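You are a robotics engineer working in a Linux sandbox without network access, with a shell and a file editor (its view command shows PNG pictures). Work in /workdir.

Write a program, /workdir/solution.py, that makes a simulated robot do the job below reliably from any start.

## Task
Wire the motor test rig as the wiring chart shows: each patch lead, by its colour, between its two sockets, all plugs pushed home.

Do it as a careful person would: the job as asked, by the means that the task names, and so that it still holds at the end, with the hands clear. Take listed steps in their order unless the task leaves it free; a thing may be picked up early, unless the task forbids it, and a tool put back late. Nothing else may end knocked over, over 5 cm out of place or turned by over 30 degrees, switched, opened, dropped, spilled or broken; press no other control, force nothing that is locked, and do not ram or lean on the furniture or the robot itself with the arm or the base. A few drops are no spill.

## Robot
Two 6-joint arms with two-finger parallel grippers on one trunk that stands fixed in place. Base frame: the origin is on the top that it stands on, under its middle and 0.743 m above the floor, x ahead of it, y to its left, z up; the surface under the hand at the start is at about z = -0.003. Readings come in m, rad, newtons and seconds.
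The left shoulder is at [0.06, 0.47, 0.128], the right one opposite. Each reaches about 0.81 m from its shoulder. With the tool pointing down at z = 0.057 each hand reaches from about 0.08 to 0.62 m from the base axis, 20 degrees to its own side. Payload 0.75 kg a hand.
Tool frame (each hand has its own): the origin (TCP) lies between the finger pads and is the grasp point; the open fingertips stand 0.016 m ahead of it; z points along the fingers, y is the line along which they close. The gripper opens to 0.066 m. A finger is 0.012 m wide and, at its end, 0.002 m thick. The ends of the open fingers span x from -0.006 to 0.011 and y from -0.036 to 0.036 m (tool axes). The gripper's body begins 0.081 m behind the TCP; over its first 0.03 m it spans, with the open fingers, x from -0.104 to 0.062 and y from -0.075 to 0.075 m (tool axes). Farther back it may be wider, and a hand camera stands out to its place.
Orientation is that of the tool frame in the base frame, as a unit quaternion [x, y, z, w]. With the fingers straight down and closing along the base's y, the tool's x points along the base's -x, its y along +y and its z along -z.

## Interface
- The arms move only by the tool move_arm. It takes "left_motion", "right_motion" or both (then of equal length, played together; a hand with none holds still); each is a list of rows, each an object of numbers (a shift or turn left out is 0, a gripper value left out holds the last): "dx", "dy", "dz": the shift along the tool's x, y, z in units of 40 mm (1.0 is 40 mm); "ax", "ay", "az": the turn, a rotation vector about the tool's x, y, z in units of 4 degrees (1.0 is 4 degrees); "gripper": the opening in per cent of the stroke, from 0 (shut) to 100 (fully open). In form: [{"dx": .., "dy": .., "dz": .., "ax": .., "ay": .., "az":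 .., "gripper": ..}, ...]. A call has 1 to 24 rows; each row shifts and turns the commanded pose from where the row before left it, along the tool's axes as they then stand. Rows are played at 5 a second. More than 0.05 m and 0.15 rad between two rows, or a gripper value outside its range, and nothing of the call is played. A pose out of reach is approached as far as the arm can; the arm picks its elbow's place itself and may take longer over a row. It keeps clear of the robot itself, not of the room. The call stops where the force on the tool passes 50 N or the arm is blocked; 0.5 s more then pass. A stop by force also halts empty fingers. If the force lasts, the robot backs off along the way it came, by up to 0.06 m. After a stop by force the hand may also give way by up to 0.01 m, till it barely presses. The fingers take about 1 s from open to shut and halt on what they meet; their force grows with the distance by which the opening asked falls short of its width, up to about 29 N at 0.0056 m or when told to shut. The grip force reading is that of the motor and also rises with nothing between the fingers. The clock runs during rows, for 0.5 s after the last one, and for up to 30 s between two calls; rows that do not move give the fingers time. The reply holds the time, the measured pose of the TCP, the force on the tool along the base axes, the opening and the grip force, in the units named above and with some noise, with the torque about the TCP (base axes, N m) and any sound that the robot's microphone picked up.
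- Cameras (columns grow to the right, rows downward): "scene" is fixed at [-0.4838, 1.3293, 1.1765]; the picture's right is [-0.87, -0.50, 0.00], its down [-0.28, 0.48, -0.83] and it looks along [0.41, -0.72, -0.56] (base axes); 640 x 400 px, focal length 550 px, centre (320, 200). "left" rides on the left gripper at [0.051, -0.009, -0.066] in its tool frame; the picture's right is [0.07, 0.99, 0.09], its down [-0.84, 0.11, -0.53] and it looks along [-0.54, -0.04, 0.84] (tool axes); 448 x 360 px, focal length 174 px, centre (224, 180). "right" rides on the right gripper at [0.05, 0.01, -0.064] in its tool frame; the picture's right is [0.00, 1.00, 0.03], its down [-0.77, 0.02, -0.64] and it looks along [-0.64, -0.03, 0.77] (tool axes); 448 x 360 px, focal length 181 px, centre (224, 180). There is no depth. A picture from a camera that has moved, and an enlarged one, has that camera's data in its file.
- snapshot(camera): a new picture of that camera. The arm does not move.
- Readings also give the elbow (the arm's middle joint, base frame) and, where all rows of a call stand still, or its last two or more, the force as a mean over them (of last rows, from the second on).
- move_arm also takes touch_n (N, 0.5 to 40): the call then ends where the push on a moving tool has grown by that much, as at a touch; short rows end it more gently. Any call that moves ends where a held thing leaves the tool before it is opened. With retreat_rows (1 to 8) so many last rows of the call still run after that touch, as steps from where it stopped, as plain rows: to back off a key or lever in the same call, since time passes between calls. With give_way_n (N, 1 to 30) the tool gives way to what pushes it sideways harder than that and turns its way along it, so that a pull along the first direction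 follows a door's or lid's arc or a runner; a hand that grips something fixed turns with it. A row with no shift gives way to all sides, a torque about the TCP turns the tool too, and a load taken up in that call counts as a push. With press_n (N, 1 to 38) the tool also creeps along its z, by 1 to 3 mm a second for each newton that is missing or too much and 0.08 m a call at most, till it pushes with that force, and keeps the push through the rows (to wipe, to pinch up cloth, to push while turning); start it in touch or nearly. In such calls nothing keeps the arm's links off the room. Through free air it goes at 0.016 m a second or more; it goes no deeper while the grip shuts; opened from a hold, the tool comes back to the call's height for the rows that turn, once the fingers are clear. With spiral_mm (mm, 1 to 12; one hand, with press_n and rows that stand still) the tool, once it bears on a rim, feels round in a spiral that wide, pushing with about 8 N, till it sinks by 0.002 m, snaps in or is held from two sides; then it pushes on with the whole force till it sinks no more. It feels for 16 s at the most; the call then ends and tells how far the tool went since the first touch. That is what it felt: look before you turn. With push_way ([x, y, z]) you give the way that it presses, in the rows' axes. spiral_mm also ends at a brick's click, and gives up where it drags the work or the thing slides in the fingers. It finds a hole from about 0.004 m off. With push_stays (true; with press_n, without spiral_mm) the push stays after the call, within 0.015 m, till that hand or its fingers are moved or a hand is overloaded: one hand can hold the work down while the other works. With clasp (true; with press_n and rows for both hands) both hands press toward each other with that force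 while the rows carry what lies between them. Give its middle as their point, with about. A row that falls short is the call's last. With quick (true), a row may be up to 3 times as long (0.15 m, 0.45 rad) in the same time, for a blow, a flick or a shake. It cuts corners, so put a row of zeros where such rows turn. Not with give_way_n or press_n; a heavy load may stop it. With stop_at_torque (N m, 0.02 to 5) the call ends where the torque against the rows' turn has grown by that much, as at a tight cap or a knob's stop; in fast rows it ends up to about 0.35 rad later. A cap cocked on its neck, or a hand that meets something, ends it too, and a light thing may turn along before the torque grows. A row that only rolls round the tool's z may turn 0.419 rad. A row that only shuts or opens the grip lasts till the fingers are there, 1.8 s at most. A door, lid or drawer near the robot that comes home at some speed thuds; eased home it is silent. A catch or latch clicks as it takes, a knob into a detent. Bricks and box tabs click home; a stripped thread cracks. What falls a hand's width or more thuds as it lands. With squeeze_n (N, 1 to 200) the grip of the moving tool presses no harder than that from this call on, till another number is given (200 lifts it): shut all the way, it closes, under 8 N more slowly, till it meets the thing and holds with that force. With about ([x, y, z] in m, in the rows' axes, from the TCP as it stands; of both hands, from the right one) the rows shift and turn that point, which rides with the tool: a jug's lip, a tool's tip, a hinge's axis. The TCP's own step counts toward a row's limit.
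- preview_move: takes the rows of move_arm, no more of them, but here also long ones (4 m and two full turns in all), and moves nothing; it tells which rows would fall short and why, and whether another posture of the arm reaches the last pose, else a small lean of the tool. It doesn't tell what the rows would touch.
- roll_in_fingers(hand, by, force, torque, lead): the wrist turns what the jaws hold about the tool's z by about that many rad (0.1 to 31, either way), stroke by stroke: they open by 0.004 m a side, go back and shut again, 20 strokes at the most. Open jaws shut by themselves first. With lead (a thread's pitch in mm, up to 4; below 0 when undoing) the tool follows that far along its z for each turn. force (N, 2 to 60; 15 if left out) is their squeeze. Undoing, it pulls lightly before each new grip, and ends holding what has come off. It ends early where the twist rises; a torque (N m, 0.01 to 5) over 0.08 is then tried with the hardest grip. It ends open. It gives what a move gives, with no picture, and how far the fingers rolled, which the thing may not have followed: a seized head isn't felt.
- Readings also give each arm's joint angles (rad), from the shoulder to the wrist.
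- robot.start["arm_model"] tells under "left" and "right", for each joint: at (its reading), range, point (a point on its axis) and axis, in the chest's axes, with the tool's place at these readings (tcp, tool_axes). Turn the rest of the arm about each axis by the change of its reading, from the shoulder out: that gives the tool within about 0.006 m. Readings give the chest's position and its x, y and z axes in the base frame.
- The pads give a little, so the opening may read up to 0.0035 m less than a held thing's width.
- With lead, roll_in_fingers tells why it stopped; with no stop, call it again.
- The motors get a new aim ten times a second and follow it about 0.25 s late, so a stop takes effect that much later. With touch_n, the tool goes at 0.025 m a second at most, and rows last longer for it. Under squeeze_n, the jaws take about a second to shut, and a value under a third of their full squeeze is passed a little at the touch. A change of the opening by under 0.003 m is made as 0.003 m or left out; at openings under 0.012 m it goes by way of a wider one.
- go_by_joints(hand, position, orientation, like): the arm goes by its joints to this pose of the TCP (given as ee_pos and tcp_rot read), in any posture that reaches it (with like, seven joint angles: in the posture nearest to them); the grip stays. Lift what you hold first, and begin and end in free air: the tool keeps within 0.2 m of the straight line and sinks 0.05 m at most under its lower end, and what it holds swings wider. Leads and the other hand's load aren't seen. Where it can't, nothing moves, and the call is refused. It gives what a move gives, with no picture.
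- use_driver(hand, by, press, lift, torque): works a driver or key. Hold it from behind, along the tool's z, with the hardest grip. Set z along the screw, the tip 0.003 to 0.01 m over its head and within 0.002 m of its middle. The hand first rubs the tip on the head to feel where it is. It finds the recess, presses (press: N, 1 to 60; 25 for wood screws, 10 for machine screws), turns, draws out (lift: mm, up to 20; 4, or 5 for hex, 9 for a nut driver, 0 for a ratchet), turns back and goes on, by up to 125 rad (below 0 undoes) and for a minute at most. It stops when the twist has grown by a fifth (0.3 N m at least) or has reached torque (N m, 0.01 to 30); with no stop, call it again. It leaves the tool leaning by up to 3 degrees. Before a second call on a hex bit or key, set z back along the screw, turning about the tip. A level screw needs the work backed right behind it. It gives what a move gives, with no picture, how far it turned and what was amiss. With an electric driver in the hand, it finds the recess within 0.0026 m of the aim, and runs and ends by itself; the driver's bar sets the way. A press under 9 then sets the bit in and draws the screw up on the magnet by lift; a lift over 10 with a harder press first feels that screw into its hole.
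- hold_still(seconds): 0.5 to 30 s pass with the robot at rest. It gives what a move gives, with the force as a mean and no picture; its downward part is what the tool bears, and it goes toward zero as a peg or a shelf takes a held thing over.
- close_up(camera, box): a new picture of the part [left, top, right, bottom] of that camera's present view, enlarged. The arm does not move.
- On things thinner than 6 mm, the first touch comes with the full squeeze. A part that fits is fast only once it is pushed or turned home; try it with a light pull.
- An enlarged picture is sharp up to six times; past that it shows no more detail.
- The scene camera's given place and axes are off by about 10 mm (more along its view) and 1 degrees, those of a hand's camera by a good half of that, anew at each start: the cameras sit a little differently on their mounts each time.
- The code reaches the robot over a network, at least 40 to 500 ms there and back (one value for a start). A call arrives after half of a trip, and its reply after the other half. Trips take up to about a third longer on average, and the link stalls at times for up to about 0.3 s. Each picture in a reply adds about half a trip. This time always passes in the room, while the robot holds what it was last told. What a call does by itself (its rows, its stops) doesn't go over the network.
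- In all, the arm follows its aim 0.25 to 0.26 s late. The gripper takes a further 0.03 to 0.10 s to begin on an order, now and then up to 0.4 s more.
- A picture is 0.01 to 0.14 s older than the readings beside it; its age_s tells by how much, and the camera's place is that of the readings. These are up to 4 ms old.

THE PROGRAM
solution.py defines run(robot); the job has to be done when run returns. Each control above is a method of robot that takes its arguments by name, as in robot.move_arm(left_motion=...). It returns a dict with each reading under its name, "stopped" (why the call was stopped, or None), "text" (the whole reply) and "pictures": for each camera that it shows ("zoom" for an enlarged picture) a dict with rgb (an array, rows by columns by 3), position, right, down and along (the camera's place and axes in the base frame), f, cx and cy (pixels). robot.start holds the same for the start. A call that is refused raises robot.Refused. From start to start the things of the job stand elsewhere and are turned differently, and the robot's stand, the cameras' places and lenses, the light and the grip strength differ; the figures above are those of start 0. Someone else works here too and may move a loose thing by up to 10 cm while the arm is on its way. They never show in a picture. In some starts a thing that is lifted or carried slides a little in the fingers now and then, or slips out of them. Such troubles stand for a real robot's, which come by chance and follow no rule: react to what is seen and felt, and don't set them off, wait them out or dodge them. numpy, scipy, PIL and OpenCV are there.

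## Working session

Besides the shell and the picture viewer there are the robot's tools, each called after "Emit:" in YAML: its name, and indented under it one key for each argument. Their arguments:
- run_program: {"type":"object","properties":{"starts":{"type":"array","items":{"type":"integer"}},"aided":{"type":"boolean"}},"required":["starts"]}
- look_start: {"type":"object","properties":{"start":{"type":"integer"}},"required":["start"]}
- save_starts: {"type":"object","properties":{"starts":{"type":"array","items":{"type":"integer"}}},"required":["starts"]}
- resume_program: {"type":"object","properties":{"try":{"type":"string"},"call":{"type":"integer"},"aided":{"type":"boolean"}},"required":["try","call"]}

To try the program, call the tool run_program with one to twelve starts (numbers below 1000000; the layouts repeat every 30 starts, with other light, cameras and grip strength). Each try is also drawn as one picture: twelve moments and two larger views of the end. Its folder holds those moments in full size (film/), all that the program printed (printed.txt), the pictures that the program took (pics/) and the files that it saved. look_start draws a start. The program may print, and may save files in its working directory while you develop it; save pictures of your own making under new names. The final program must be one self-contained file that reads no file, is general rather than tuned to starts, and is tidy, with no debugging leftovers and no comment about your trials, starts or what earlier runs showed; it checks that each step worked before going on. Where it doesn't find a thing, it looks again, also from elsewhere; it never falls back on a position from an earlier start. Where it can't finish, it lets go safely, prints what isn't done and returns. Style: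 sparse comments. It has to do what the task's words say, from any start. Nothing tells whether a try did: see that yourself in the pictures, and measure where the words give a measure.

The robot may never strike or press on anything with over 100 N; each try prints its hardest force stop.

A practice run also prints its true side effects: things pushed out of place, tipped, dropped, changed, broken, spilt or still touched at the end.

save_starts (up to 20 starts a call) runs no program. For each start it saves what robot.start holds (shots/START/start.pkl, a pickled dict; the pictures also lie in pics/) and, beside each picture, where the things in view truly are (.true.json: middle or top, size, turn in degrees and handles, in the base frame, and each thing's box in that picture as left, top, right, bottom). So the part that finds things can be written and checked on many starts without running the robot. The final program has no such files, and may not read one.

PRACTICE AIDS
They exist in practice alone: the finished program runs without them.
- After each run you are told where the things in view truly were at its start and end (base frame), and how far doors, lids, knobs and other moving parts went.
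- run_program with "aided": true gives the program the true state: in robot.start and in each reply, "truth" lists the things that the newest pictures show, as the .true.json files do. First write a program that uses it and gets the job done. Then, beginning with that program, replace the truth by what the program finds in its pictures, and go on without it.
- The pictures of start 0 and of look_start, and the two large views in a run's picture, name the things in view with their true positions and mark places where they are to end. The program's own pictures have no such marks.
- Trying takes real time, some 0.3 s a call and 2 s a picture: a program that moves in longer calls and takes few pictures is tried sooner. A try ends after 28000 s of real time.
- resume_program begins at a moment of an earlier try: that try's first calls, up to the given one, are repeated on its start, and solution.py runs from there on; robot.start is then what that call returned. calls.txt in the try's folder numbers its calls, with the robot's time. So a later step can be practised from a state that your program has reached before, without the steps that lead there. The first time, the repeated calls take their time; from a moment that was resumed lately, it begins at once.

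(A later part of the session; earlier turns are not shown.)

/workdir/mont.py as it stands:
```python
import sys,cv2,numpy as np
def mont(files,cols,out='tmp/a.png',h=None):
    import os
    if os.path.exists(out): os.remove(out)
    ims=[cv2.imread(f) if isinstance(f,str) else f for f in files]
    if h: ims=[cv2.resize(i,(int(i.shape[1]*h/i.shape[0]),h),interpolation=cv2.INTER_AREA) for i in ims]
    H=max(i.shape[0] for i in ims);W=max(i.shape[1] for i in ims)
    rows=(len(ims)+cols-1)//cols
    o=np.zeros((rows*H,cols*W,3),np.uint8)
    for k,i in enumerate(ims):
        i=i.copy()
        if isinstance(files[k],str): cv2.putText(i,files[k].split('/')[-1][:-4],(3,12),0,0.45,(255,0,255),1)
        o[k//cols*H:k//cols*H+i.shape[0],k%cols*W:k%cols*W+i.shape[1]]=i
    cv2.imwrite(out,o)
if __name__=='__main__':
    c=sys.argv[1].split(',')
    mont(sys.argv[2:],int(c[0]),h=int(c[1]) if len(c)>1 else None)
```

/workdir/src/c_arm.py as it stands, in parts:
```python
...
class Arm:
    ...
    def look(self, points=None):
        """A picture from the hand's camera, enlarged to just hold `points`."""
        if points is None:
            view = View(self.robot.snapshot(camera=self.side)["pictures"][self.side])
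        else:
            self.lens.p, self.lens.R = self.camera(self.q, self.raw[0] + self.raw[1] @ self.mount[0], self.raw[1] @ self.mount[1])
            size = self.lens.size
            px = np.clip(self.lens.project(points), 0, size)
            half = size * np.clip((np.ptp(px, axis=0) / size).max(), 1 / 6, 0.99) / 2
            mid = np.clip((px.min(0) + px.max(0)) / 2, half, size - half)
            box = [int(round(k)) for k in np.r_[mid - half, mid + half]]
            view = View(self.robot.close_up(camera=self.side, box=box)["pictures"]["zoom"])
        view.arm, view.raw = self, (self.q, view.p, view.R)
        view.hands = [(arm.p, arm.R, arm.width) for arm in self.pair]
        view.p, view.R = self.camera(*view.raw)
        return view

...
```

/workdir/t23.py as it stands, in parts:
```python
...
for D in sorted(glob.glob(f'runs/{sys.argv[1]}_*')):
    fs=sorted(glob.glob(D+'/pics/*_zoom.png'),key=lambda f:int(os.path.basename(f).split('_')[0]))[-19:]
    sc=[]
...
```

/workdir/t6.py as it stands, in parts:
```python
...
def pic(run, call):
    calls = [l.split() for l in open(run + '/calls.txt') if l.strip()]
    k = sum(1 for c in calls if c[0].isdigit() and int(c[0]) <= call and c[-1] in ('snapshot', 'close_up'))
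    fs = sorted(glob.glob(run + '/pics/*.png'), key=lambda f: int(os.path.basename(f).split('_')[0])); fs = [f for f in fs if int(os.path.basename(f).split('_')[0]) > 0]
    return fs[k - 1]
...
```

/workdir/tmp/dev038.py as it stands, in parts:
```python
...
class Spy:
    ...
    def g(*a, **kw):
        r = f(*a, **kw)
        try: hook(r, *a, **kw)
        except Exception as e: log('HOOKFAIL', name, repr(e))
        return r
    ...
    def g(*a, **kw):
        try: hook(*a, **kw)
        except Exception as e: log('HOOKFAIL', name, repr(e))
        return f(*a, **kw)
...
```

View /workdir/tmp/a.png

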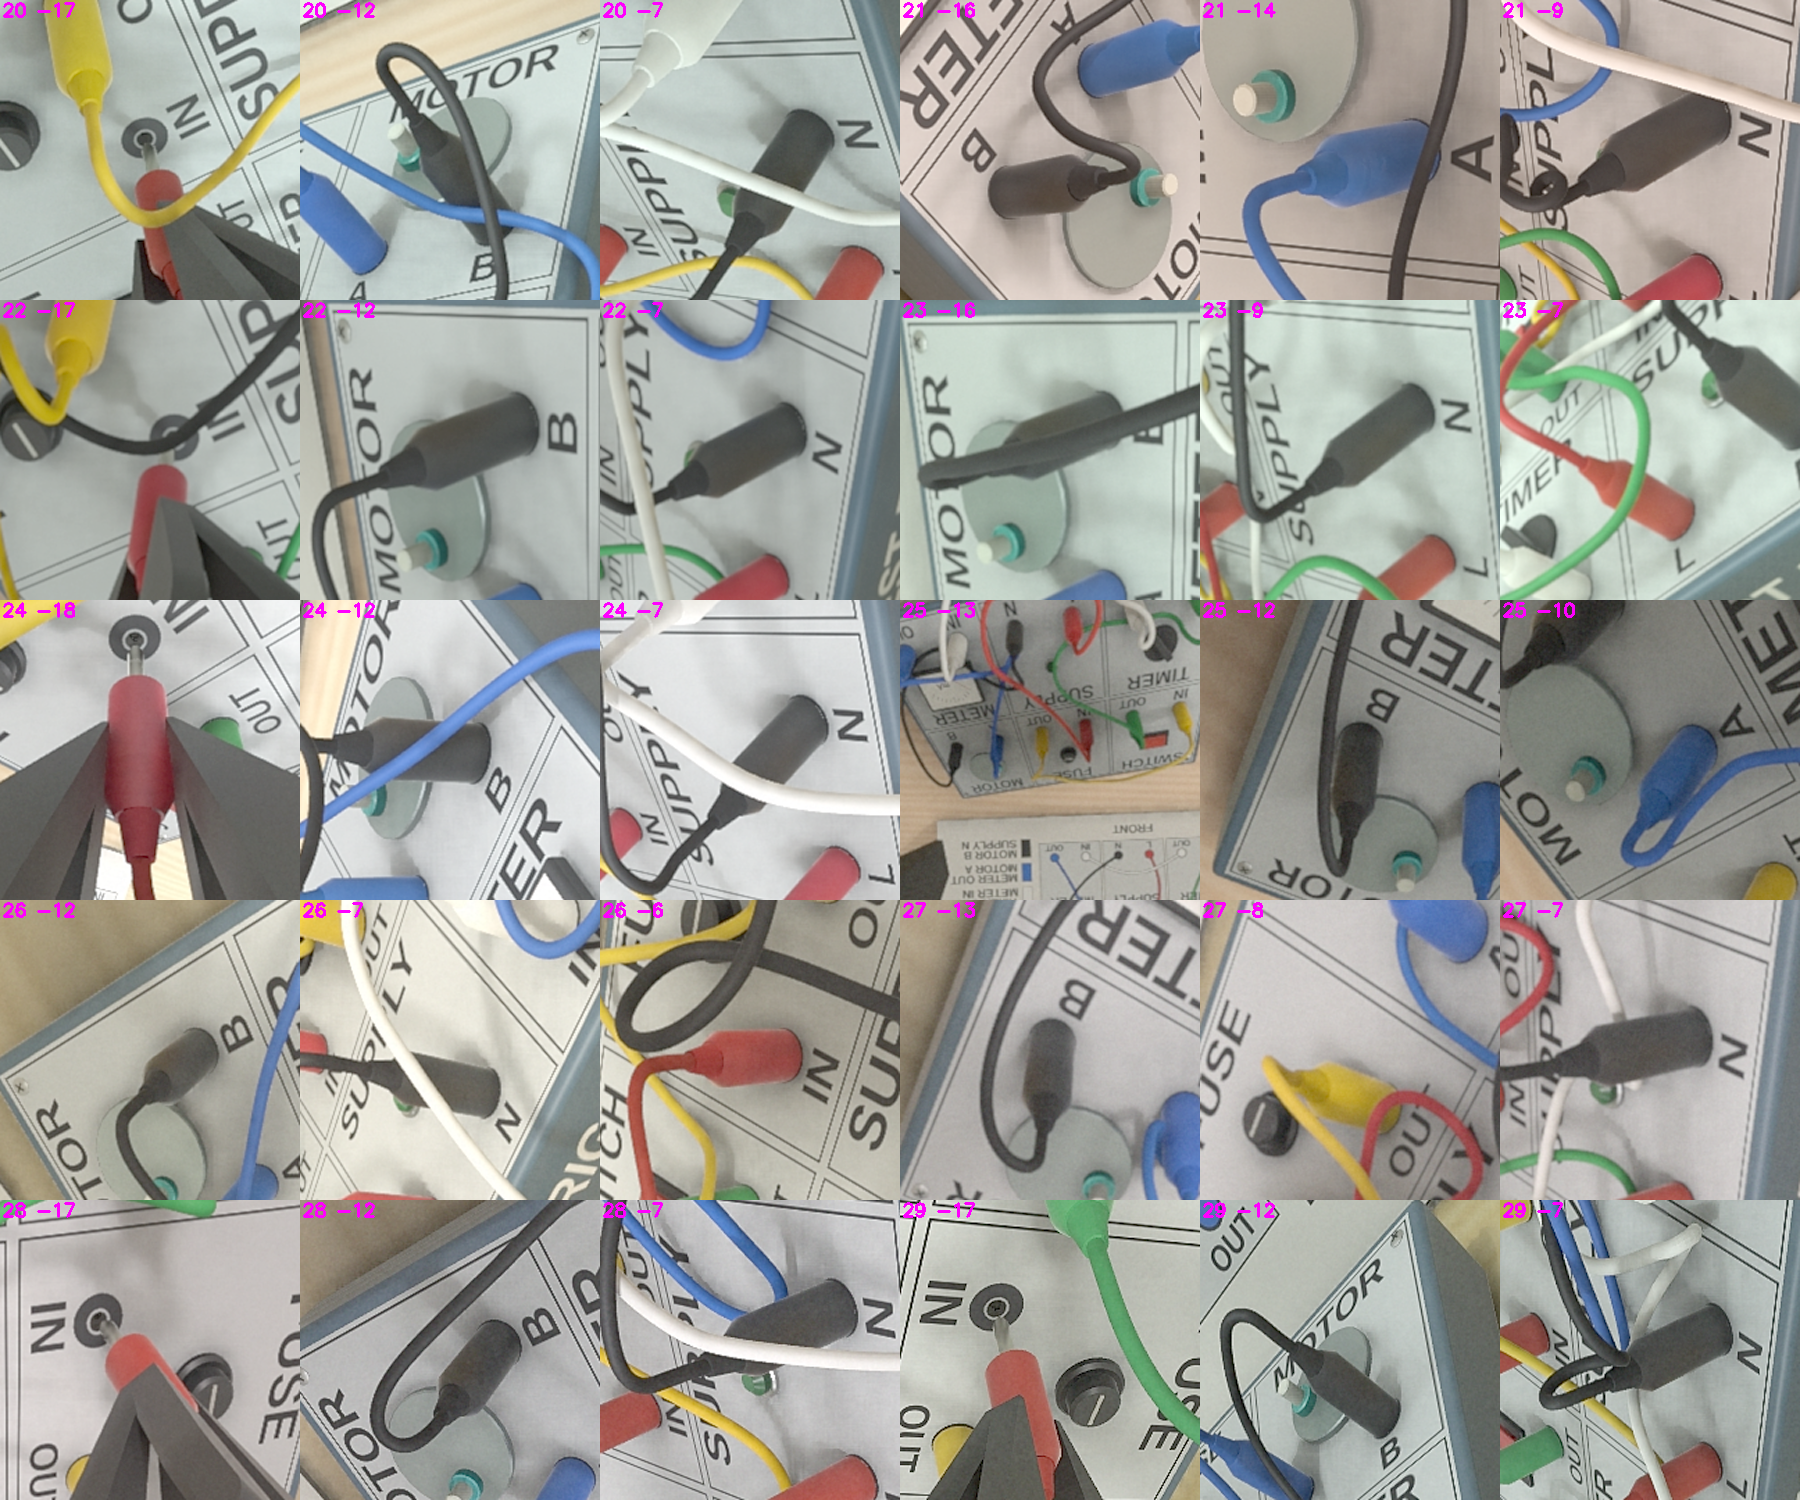

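View /workdir/runs/066_start29/film.png

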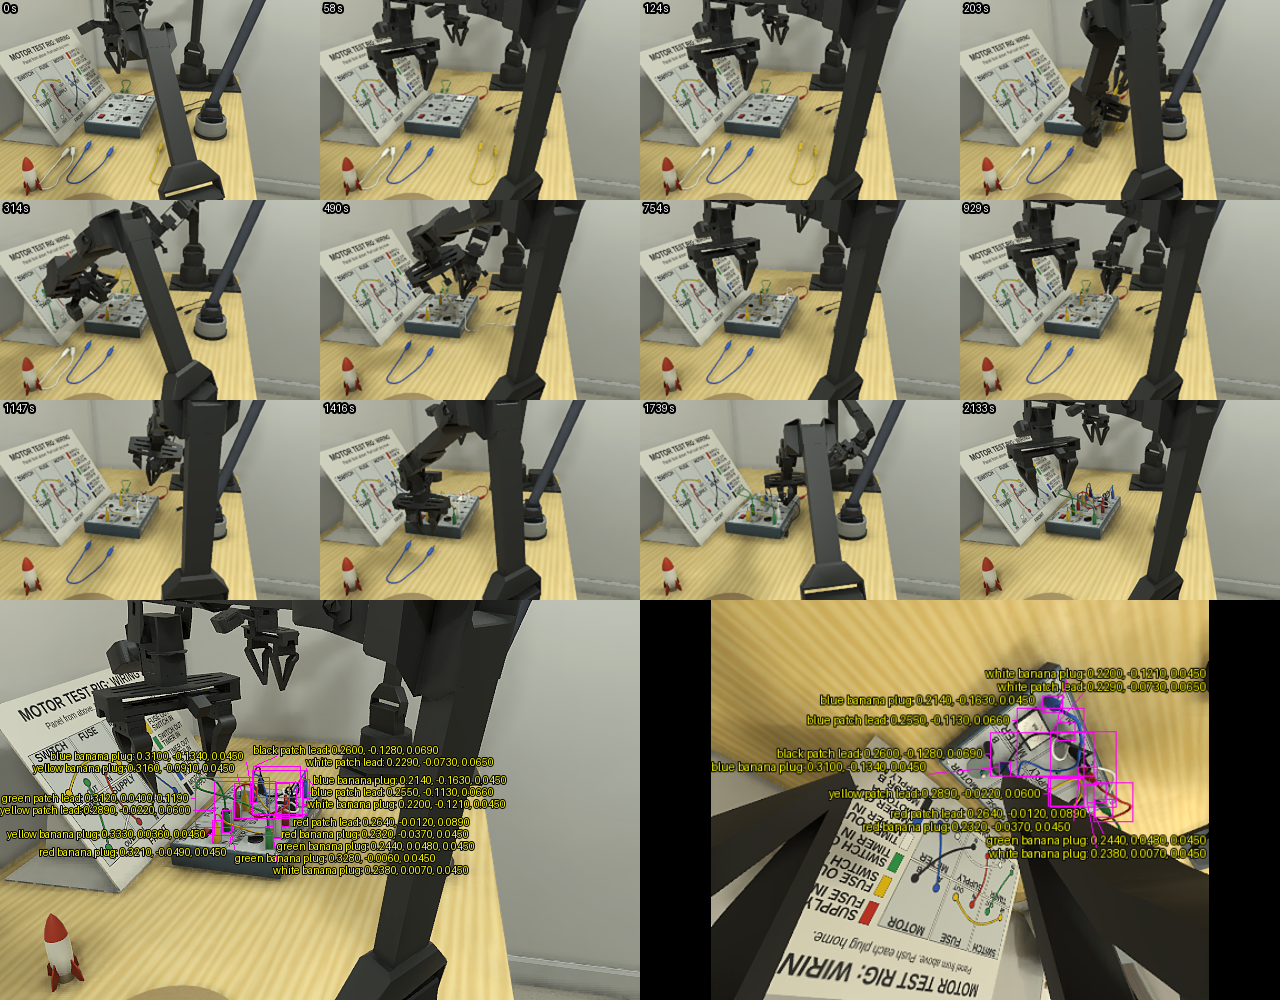

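```bash
cd /workdir && cat > t24.py <<'EOF'
from dev import *
ims=[]
def zooms(D): return sorted(glob.glob(D+'/pics/*_zoom.png'),key=lambda f:int(os.path.basename(f).split('_')[0]))
def add(im,t):
    im=cv2.resize(im,(380,305),interpolation=cv2.INTER_AREA); cv2.putText(im,t,(2,16),0,0.6,(255,0,255),2); ims.append(im)
for D in sorted(glob.glob('runs/066_*')):
    last=max(int(os.path.basename(f).split('_')[0]) for f in glob.glob(D+'/pics/*_left.png')+glob.glob(D+'/pics/*_right.png') if int(os.path.basename(f).split('_')[0])<75)
    f=[f for f in zooms(D) if int(os.path.basename(f).split('_')[0])>last][0]; add(cv2.imread(f)[::-1,::-1].copy(),D[-2:])
for s,i in ((25,-7),(22,-9),(22,-3)):
    im=cv2.imread(zooms(f'runs/066_start{s}')[i]); h,w=im.shape[:2]; add((255*(im[h//5:-h//5,w//5:-w//5]/255.)**.7).astype(np.uint8),f'{s} {i}')
while len(ims)%5: ims.append(ims[0]*0)
cv2.imwrite('tmp/a.png',np.vstack([np.hstack(ims[k:k+5]) for k in range(0,len(ims),5)]))
EOF
./py t24.py; head -5 runs/066_start29/calls.txt; cat runs/066_start29/printed.txt | head
```

```text
1 1.4 s go_by_joints
2 4.7 s move_arm
3 5.6 s go_by_joints
4 6.5 s go_by_joints
5 8.8 s move_arm
white lead: the plug isn't seen in the right hand
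white lead: the plug isn't where it was
All leads are plugged in as the chart shows.
```

View /workdir/tmp/a.png

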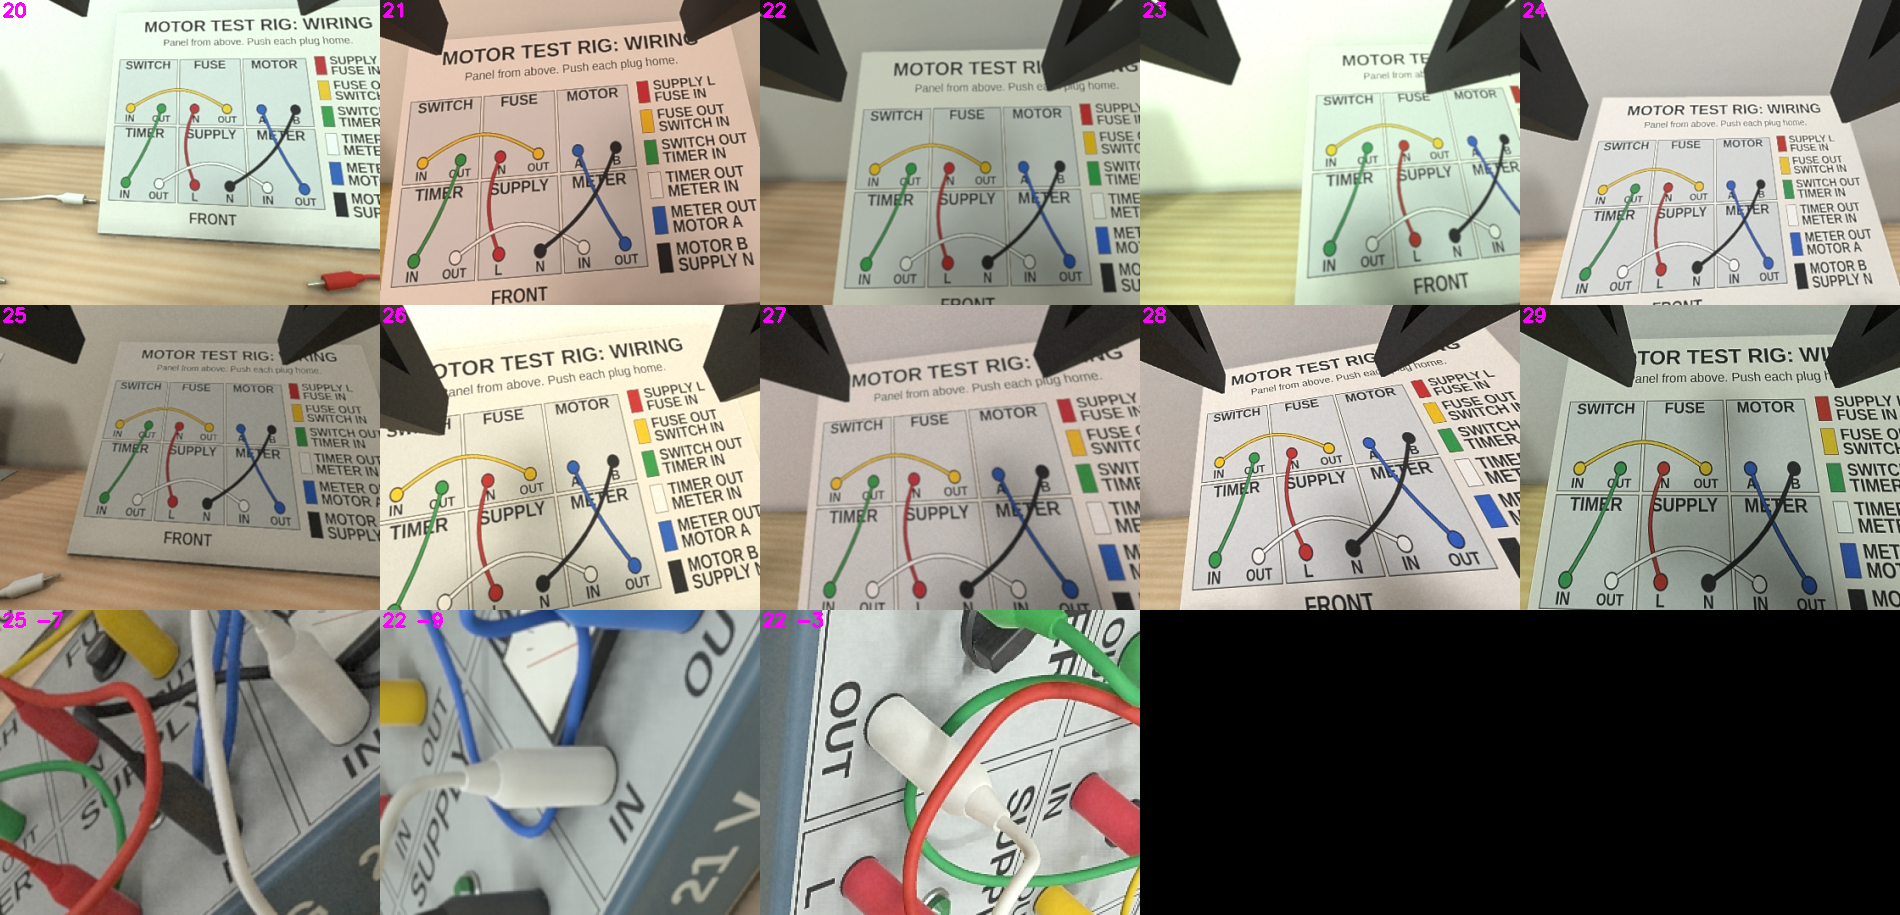

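```bash
cd /workdir && cat > t25.py <<'EOF'
from dev import *
ims=[]
def pics(s):
    D=f'runs/066_start{s}'; calls=[l.split() for l in open(D+'/calls.txt')]
    pc=[(int(c[0]),float(c[1])) for c in calls if c[-1] in('close_up','snapshot')]
    ps=sorted(glob.glob(D+'/pics/*.png'),key=lambda f:int(os.path.basename(f).split('_')[0]))
    return [(n,t,f) for (n,t),f in zip(pc[::-1],ps[::-1])][::-1]
W,C=int(sys.argv[1]),int(sys.argv[2])
for a in sys.argv[3:]:
    s,r=a.split(':'); P=pics(s)
    sel=[P[int(r)]] if r[0]=='-' else [p for p in P if float(r.split('-')[0])<=p[1]<=float(r.split('-')[1])]
    for n,t,f in sel:
        im=cv2.resize(cv2.imread(f),(W,W*4//5),interpolation=cv2.INTER_AREA); cv2.putText(im,f'{s} {t:.0f}',(2,13),0,0.45,(255,0,255),1); ims.append(im)
print(len(ims))
while len(ims)%C: ims.append(ims[0]*0)
cv2.imwrite('tmp/a.png',np.vstack([np.hstack(ims[k:k+C]) for k in range(0,len(ims),C)]))
EOF
./py t25.py 200 9 29:440-800; cp tmp/a.png tmp/b.png; ./py t25.py 560 3 25:-9 25:-5 25:-13
```

```text
39
3
```

View /workdir/tmp/b.png

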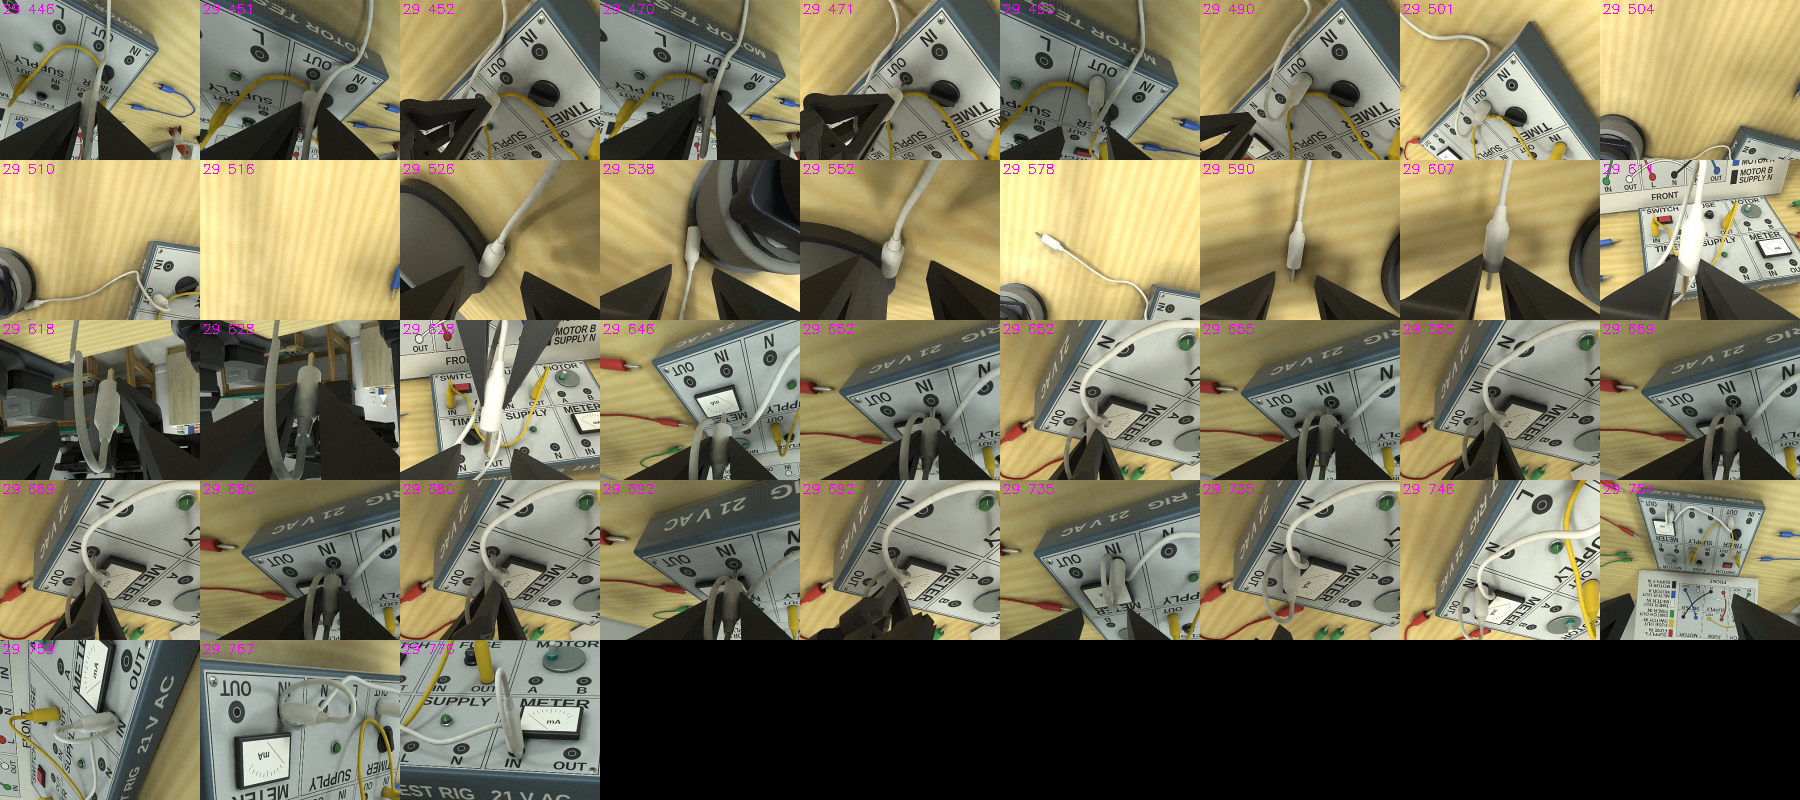

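View /workdir/tmp/a.png

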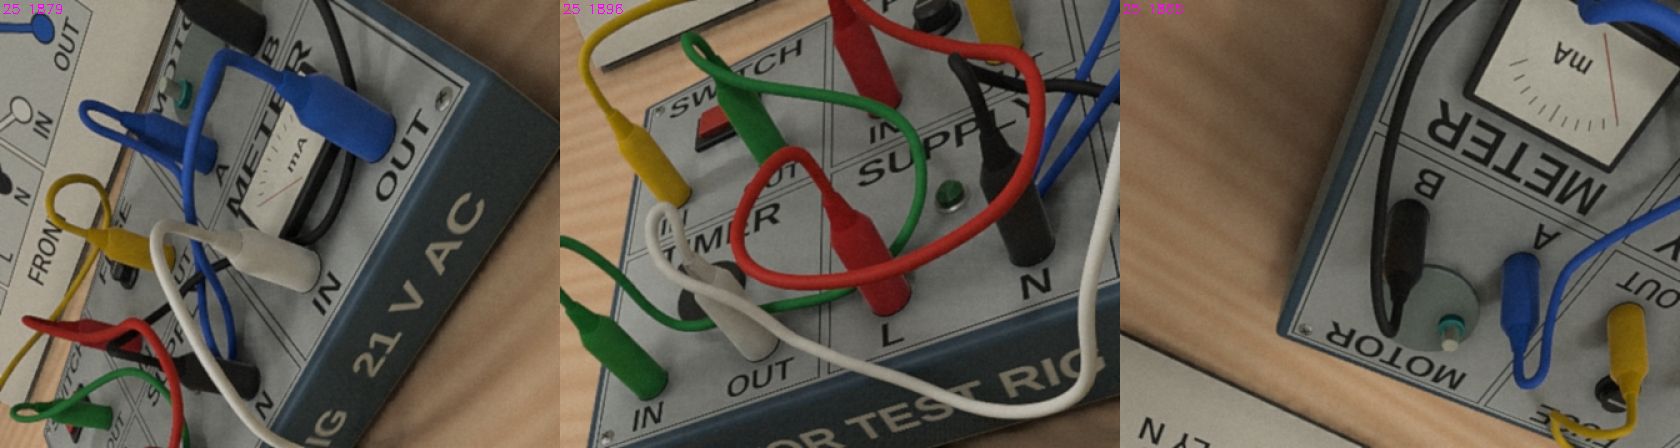

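```bash
cd /workdir && ./py t25.py 200 9 29:800-1180; cp tmp/a.png tmp/b.png; python3 - <<'EOF'
# times of the two-camera picture pairs, which mark hand-overs and insertions
for s in (20,21,23,26,27):
    c=[l.split() for l in open(f'/workdir/runs/066_start{s}/calls.txt')]
    T=[float(a[1]) for a,b in zip(c,c[1:]) if a[-1]==b[-1]=='close_up']
    G=[[T[0]]]
    for t in T[1:]:
        G[-1].append(t) if t-G[-1][-1]<48 else G.append([t])
    print(s,' '.join('%.0f-%.0f(%d)'%(g[0],g[-1],len(g)) for g in G))
EOF
```

```text
46
20 14-15(4) 313-349(4) 412-451(4) 524-563(4) 629-669(4) 731-774(4) 844-877(4) 940-940(1) 1035-1089(4) 1148-1186(4) 1262-1325(5) 1383-1438(4) 1513-1558(4) 1645-1678(4)
21 13-13(4) 265-314(4) 374-407(4) 478-524(4) 586-625(4) 692-733(4) 783-819(4) 878-914(4) 980-1015(4) 1079-1127(4) 1189-1189(1) 1256-1330(4) 1393-1393(1) 1452-1452(1) 1539-1575(4) 1632-1670(4) 1737-1775(4) 1831-1882(5)
23 14-15(4) 211-249(4) 317-354(4) 438-506(5) 569-609(4) 683-721(4) 784-863(6) 923-923(1) 1004-1057(5) 1120-1173(4) 1263-1327(5) 1396-1434(4) 1492-1594(7) 1656-1702(4)
26 15-16(4) 270-316(4) 394-436(4) 598-644(4) 703-766(5) 847-895(4) 1001-1068(5) 1129-1186(4) 1266-1314(4) 1446-1491(4) 1561-1611(4) 1723-1786(5) 1880-1930(4) 2082-2082(1)
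27 13-14(4) 201-242(4) 311-353(4) 413-468(4) 530-530(1) 599-653(5) 769-822(4) 889-935(4) 996-1036(4) 1099-1186(6) 1269-1310(4) 1362-1402(4) 1478-1518(4) 1576-1649(6) 1779-1779(1)
```

View /workdir/tmp/b.png

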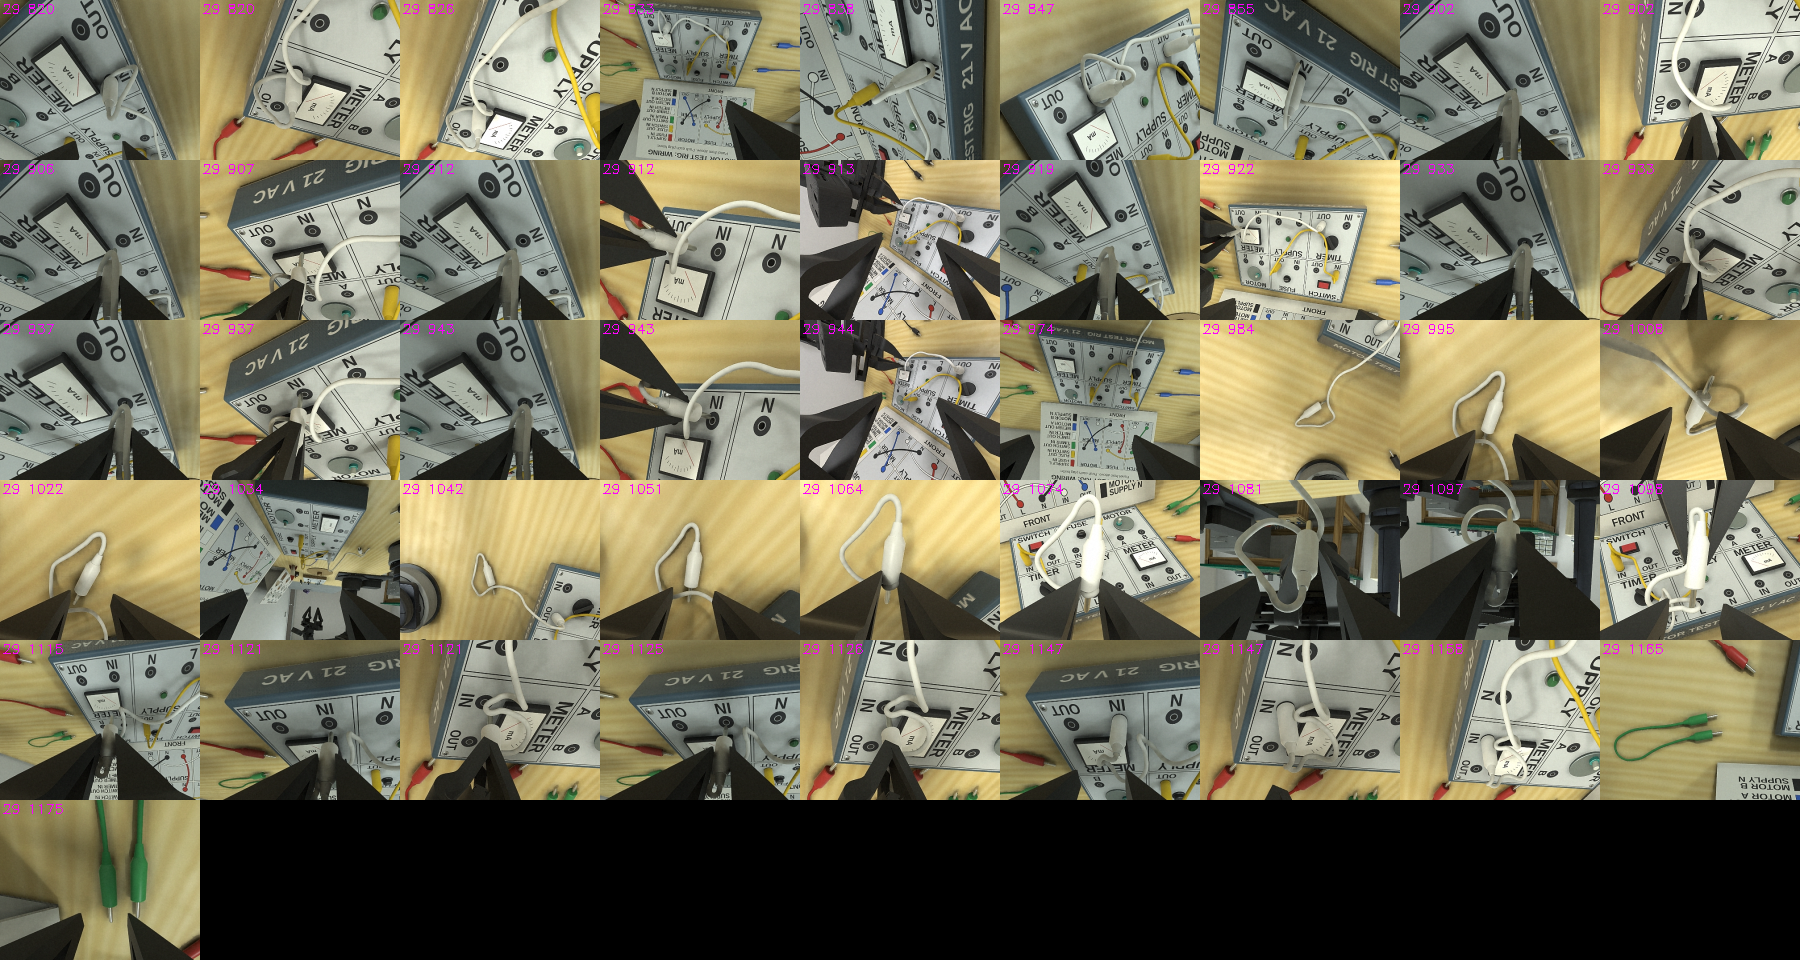

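```bash
cd /workdir && ./py t25.py 180 11 20:925-1030 21:1120-1195 21:1325-1460 23:855-930 26:445-595 27:505-560 27:670-765; md5sum solution.py; grep -n -i -E "trial|start [0-9]|debug|earlier|truth|open\(" solution.py
```

```text
69
2d104eb9cd822f44682bddc5541f9fb1  solution.py
729:            trial = x + rng.uniform(0.3, 0.9, (keep, 1)) * (lead - x + a - b)
730:            merit, new = np.split(judge(np.vstack([x, trial]), gap)[0], 2)
731:            x[new > merit], merit = trial[new > merit], np.maximum(merit, new)
```

View /workdir/tmp/a.png

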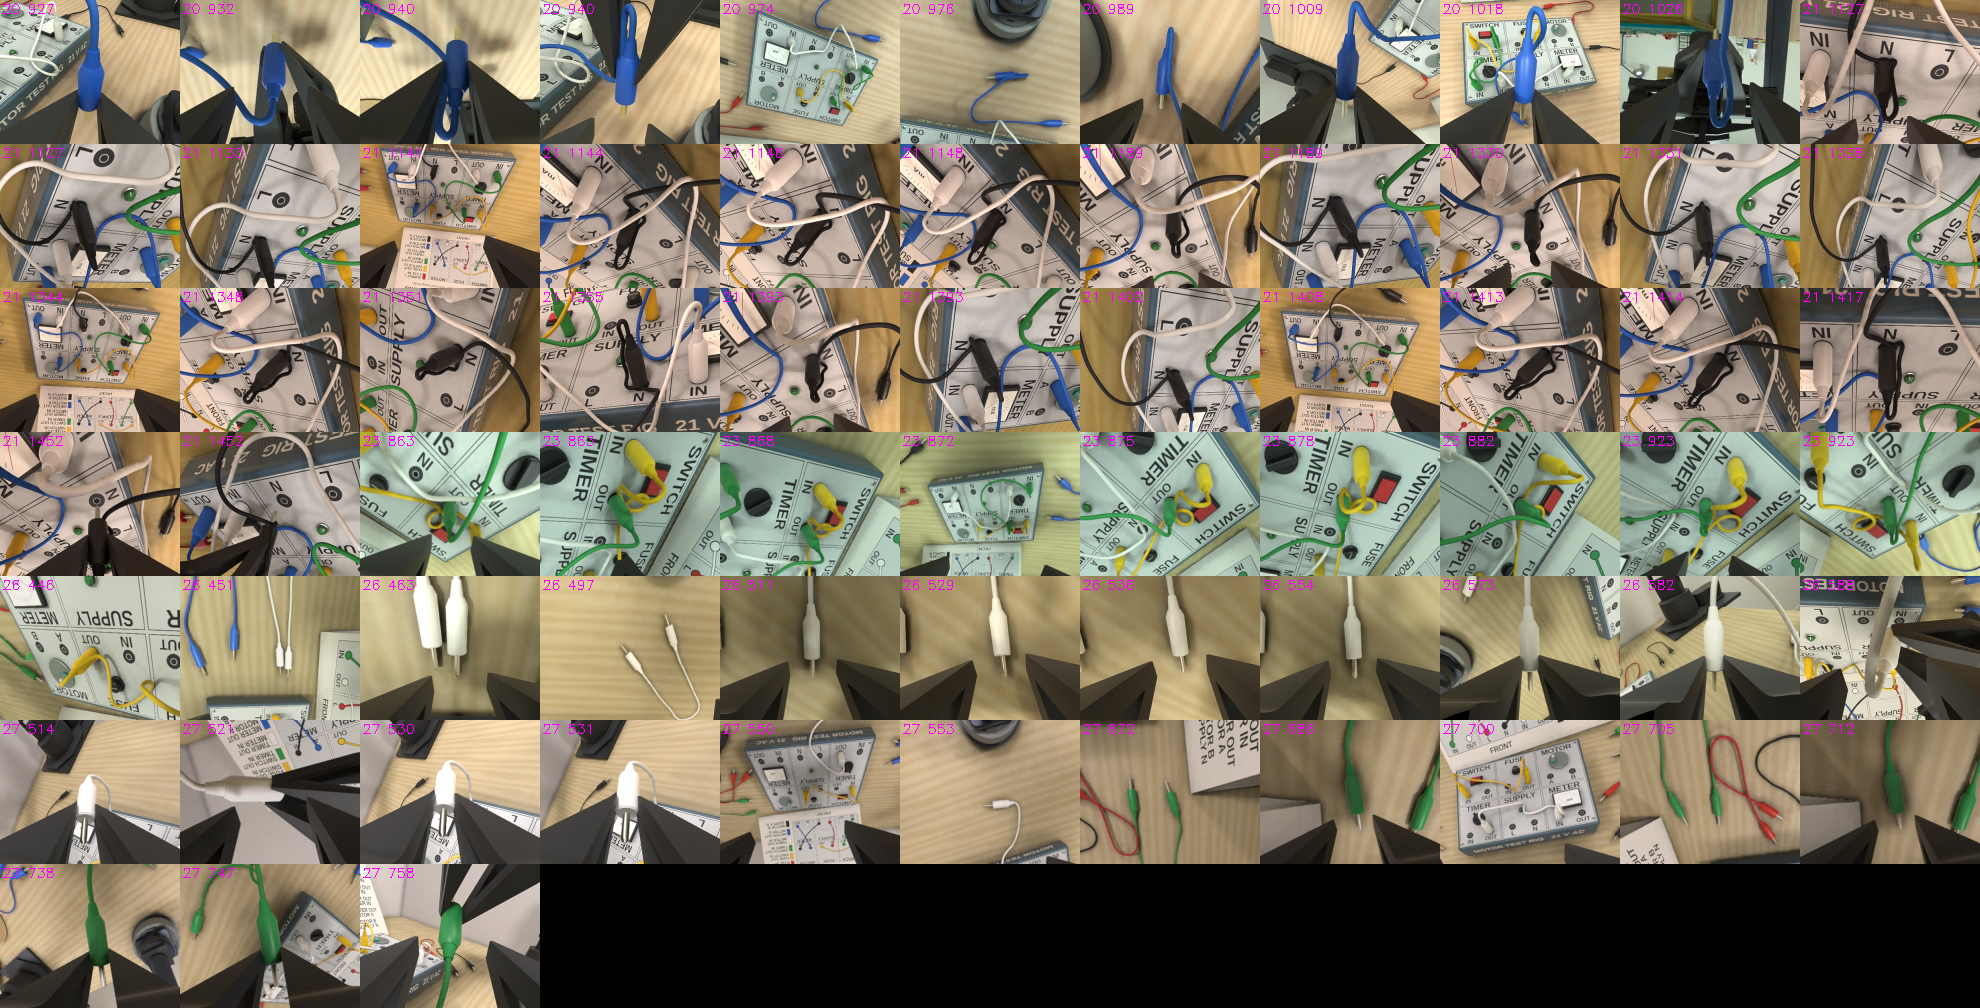

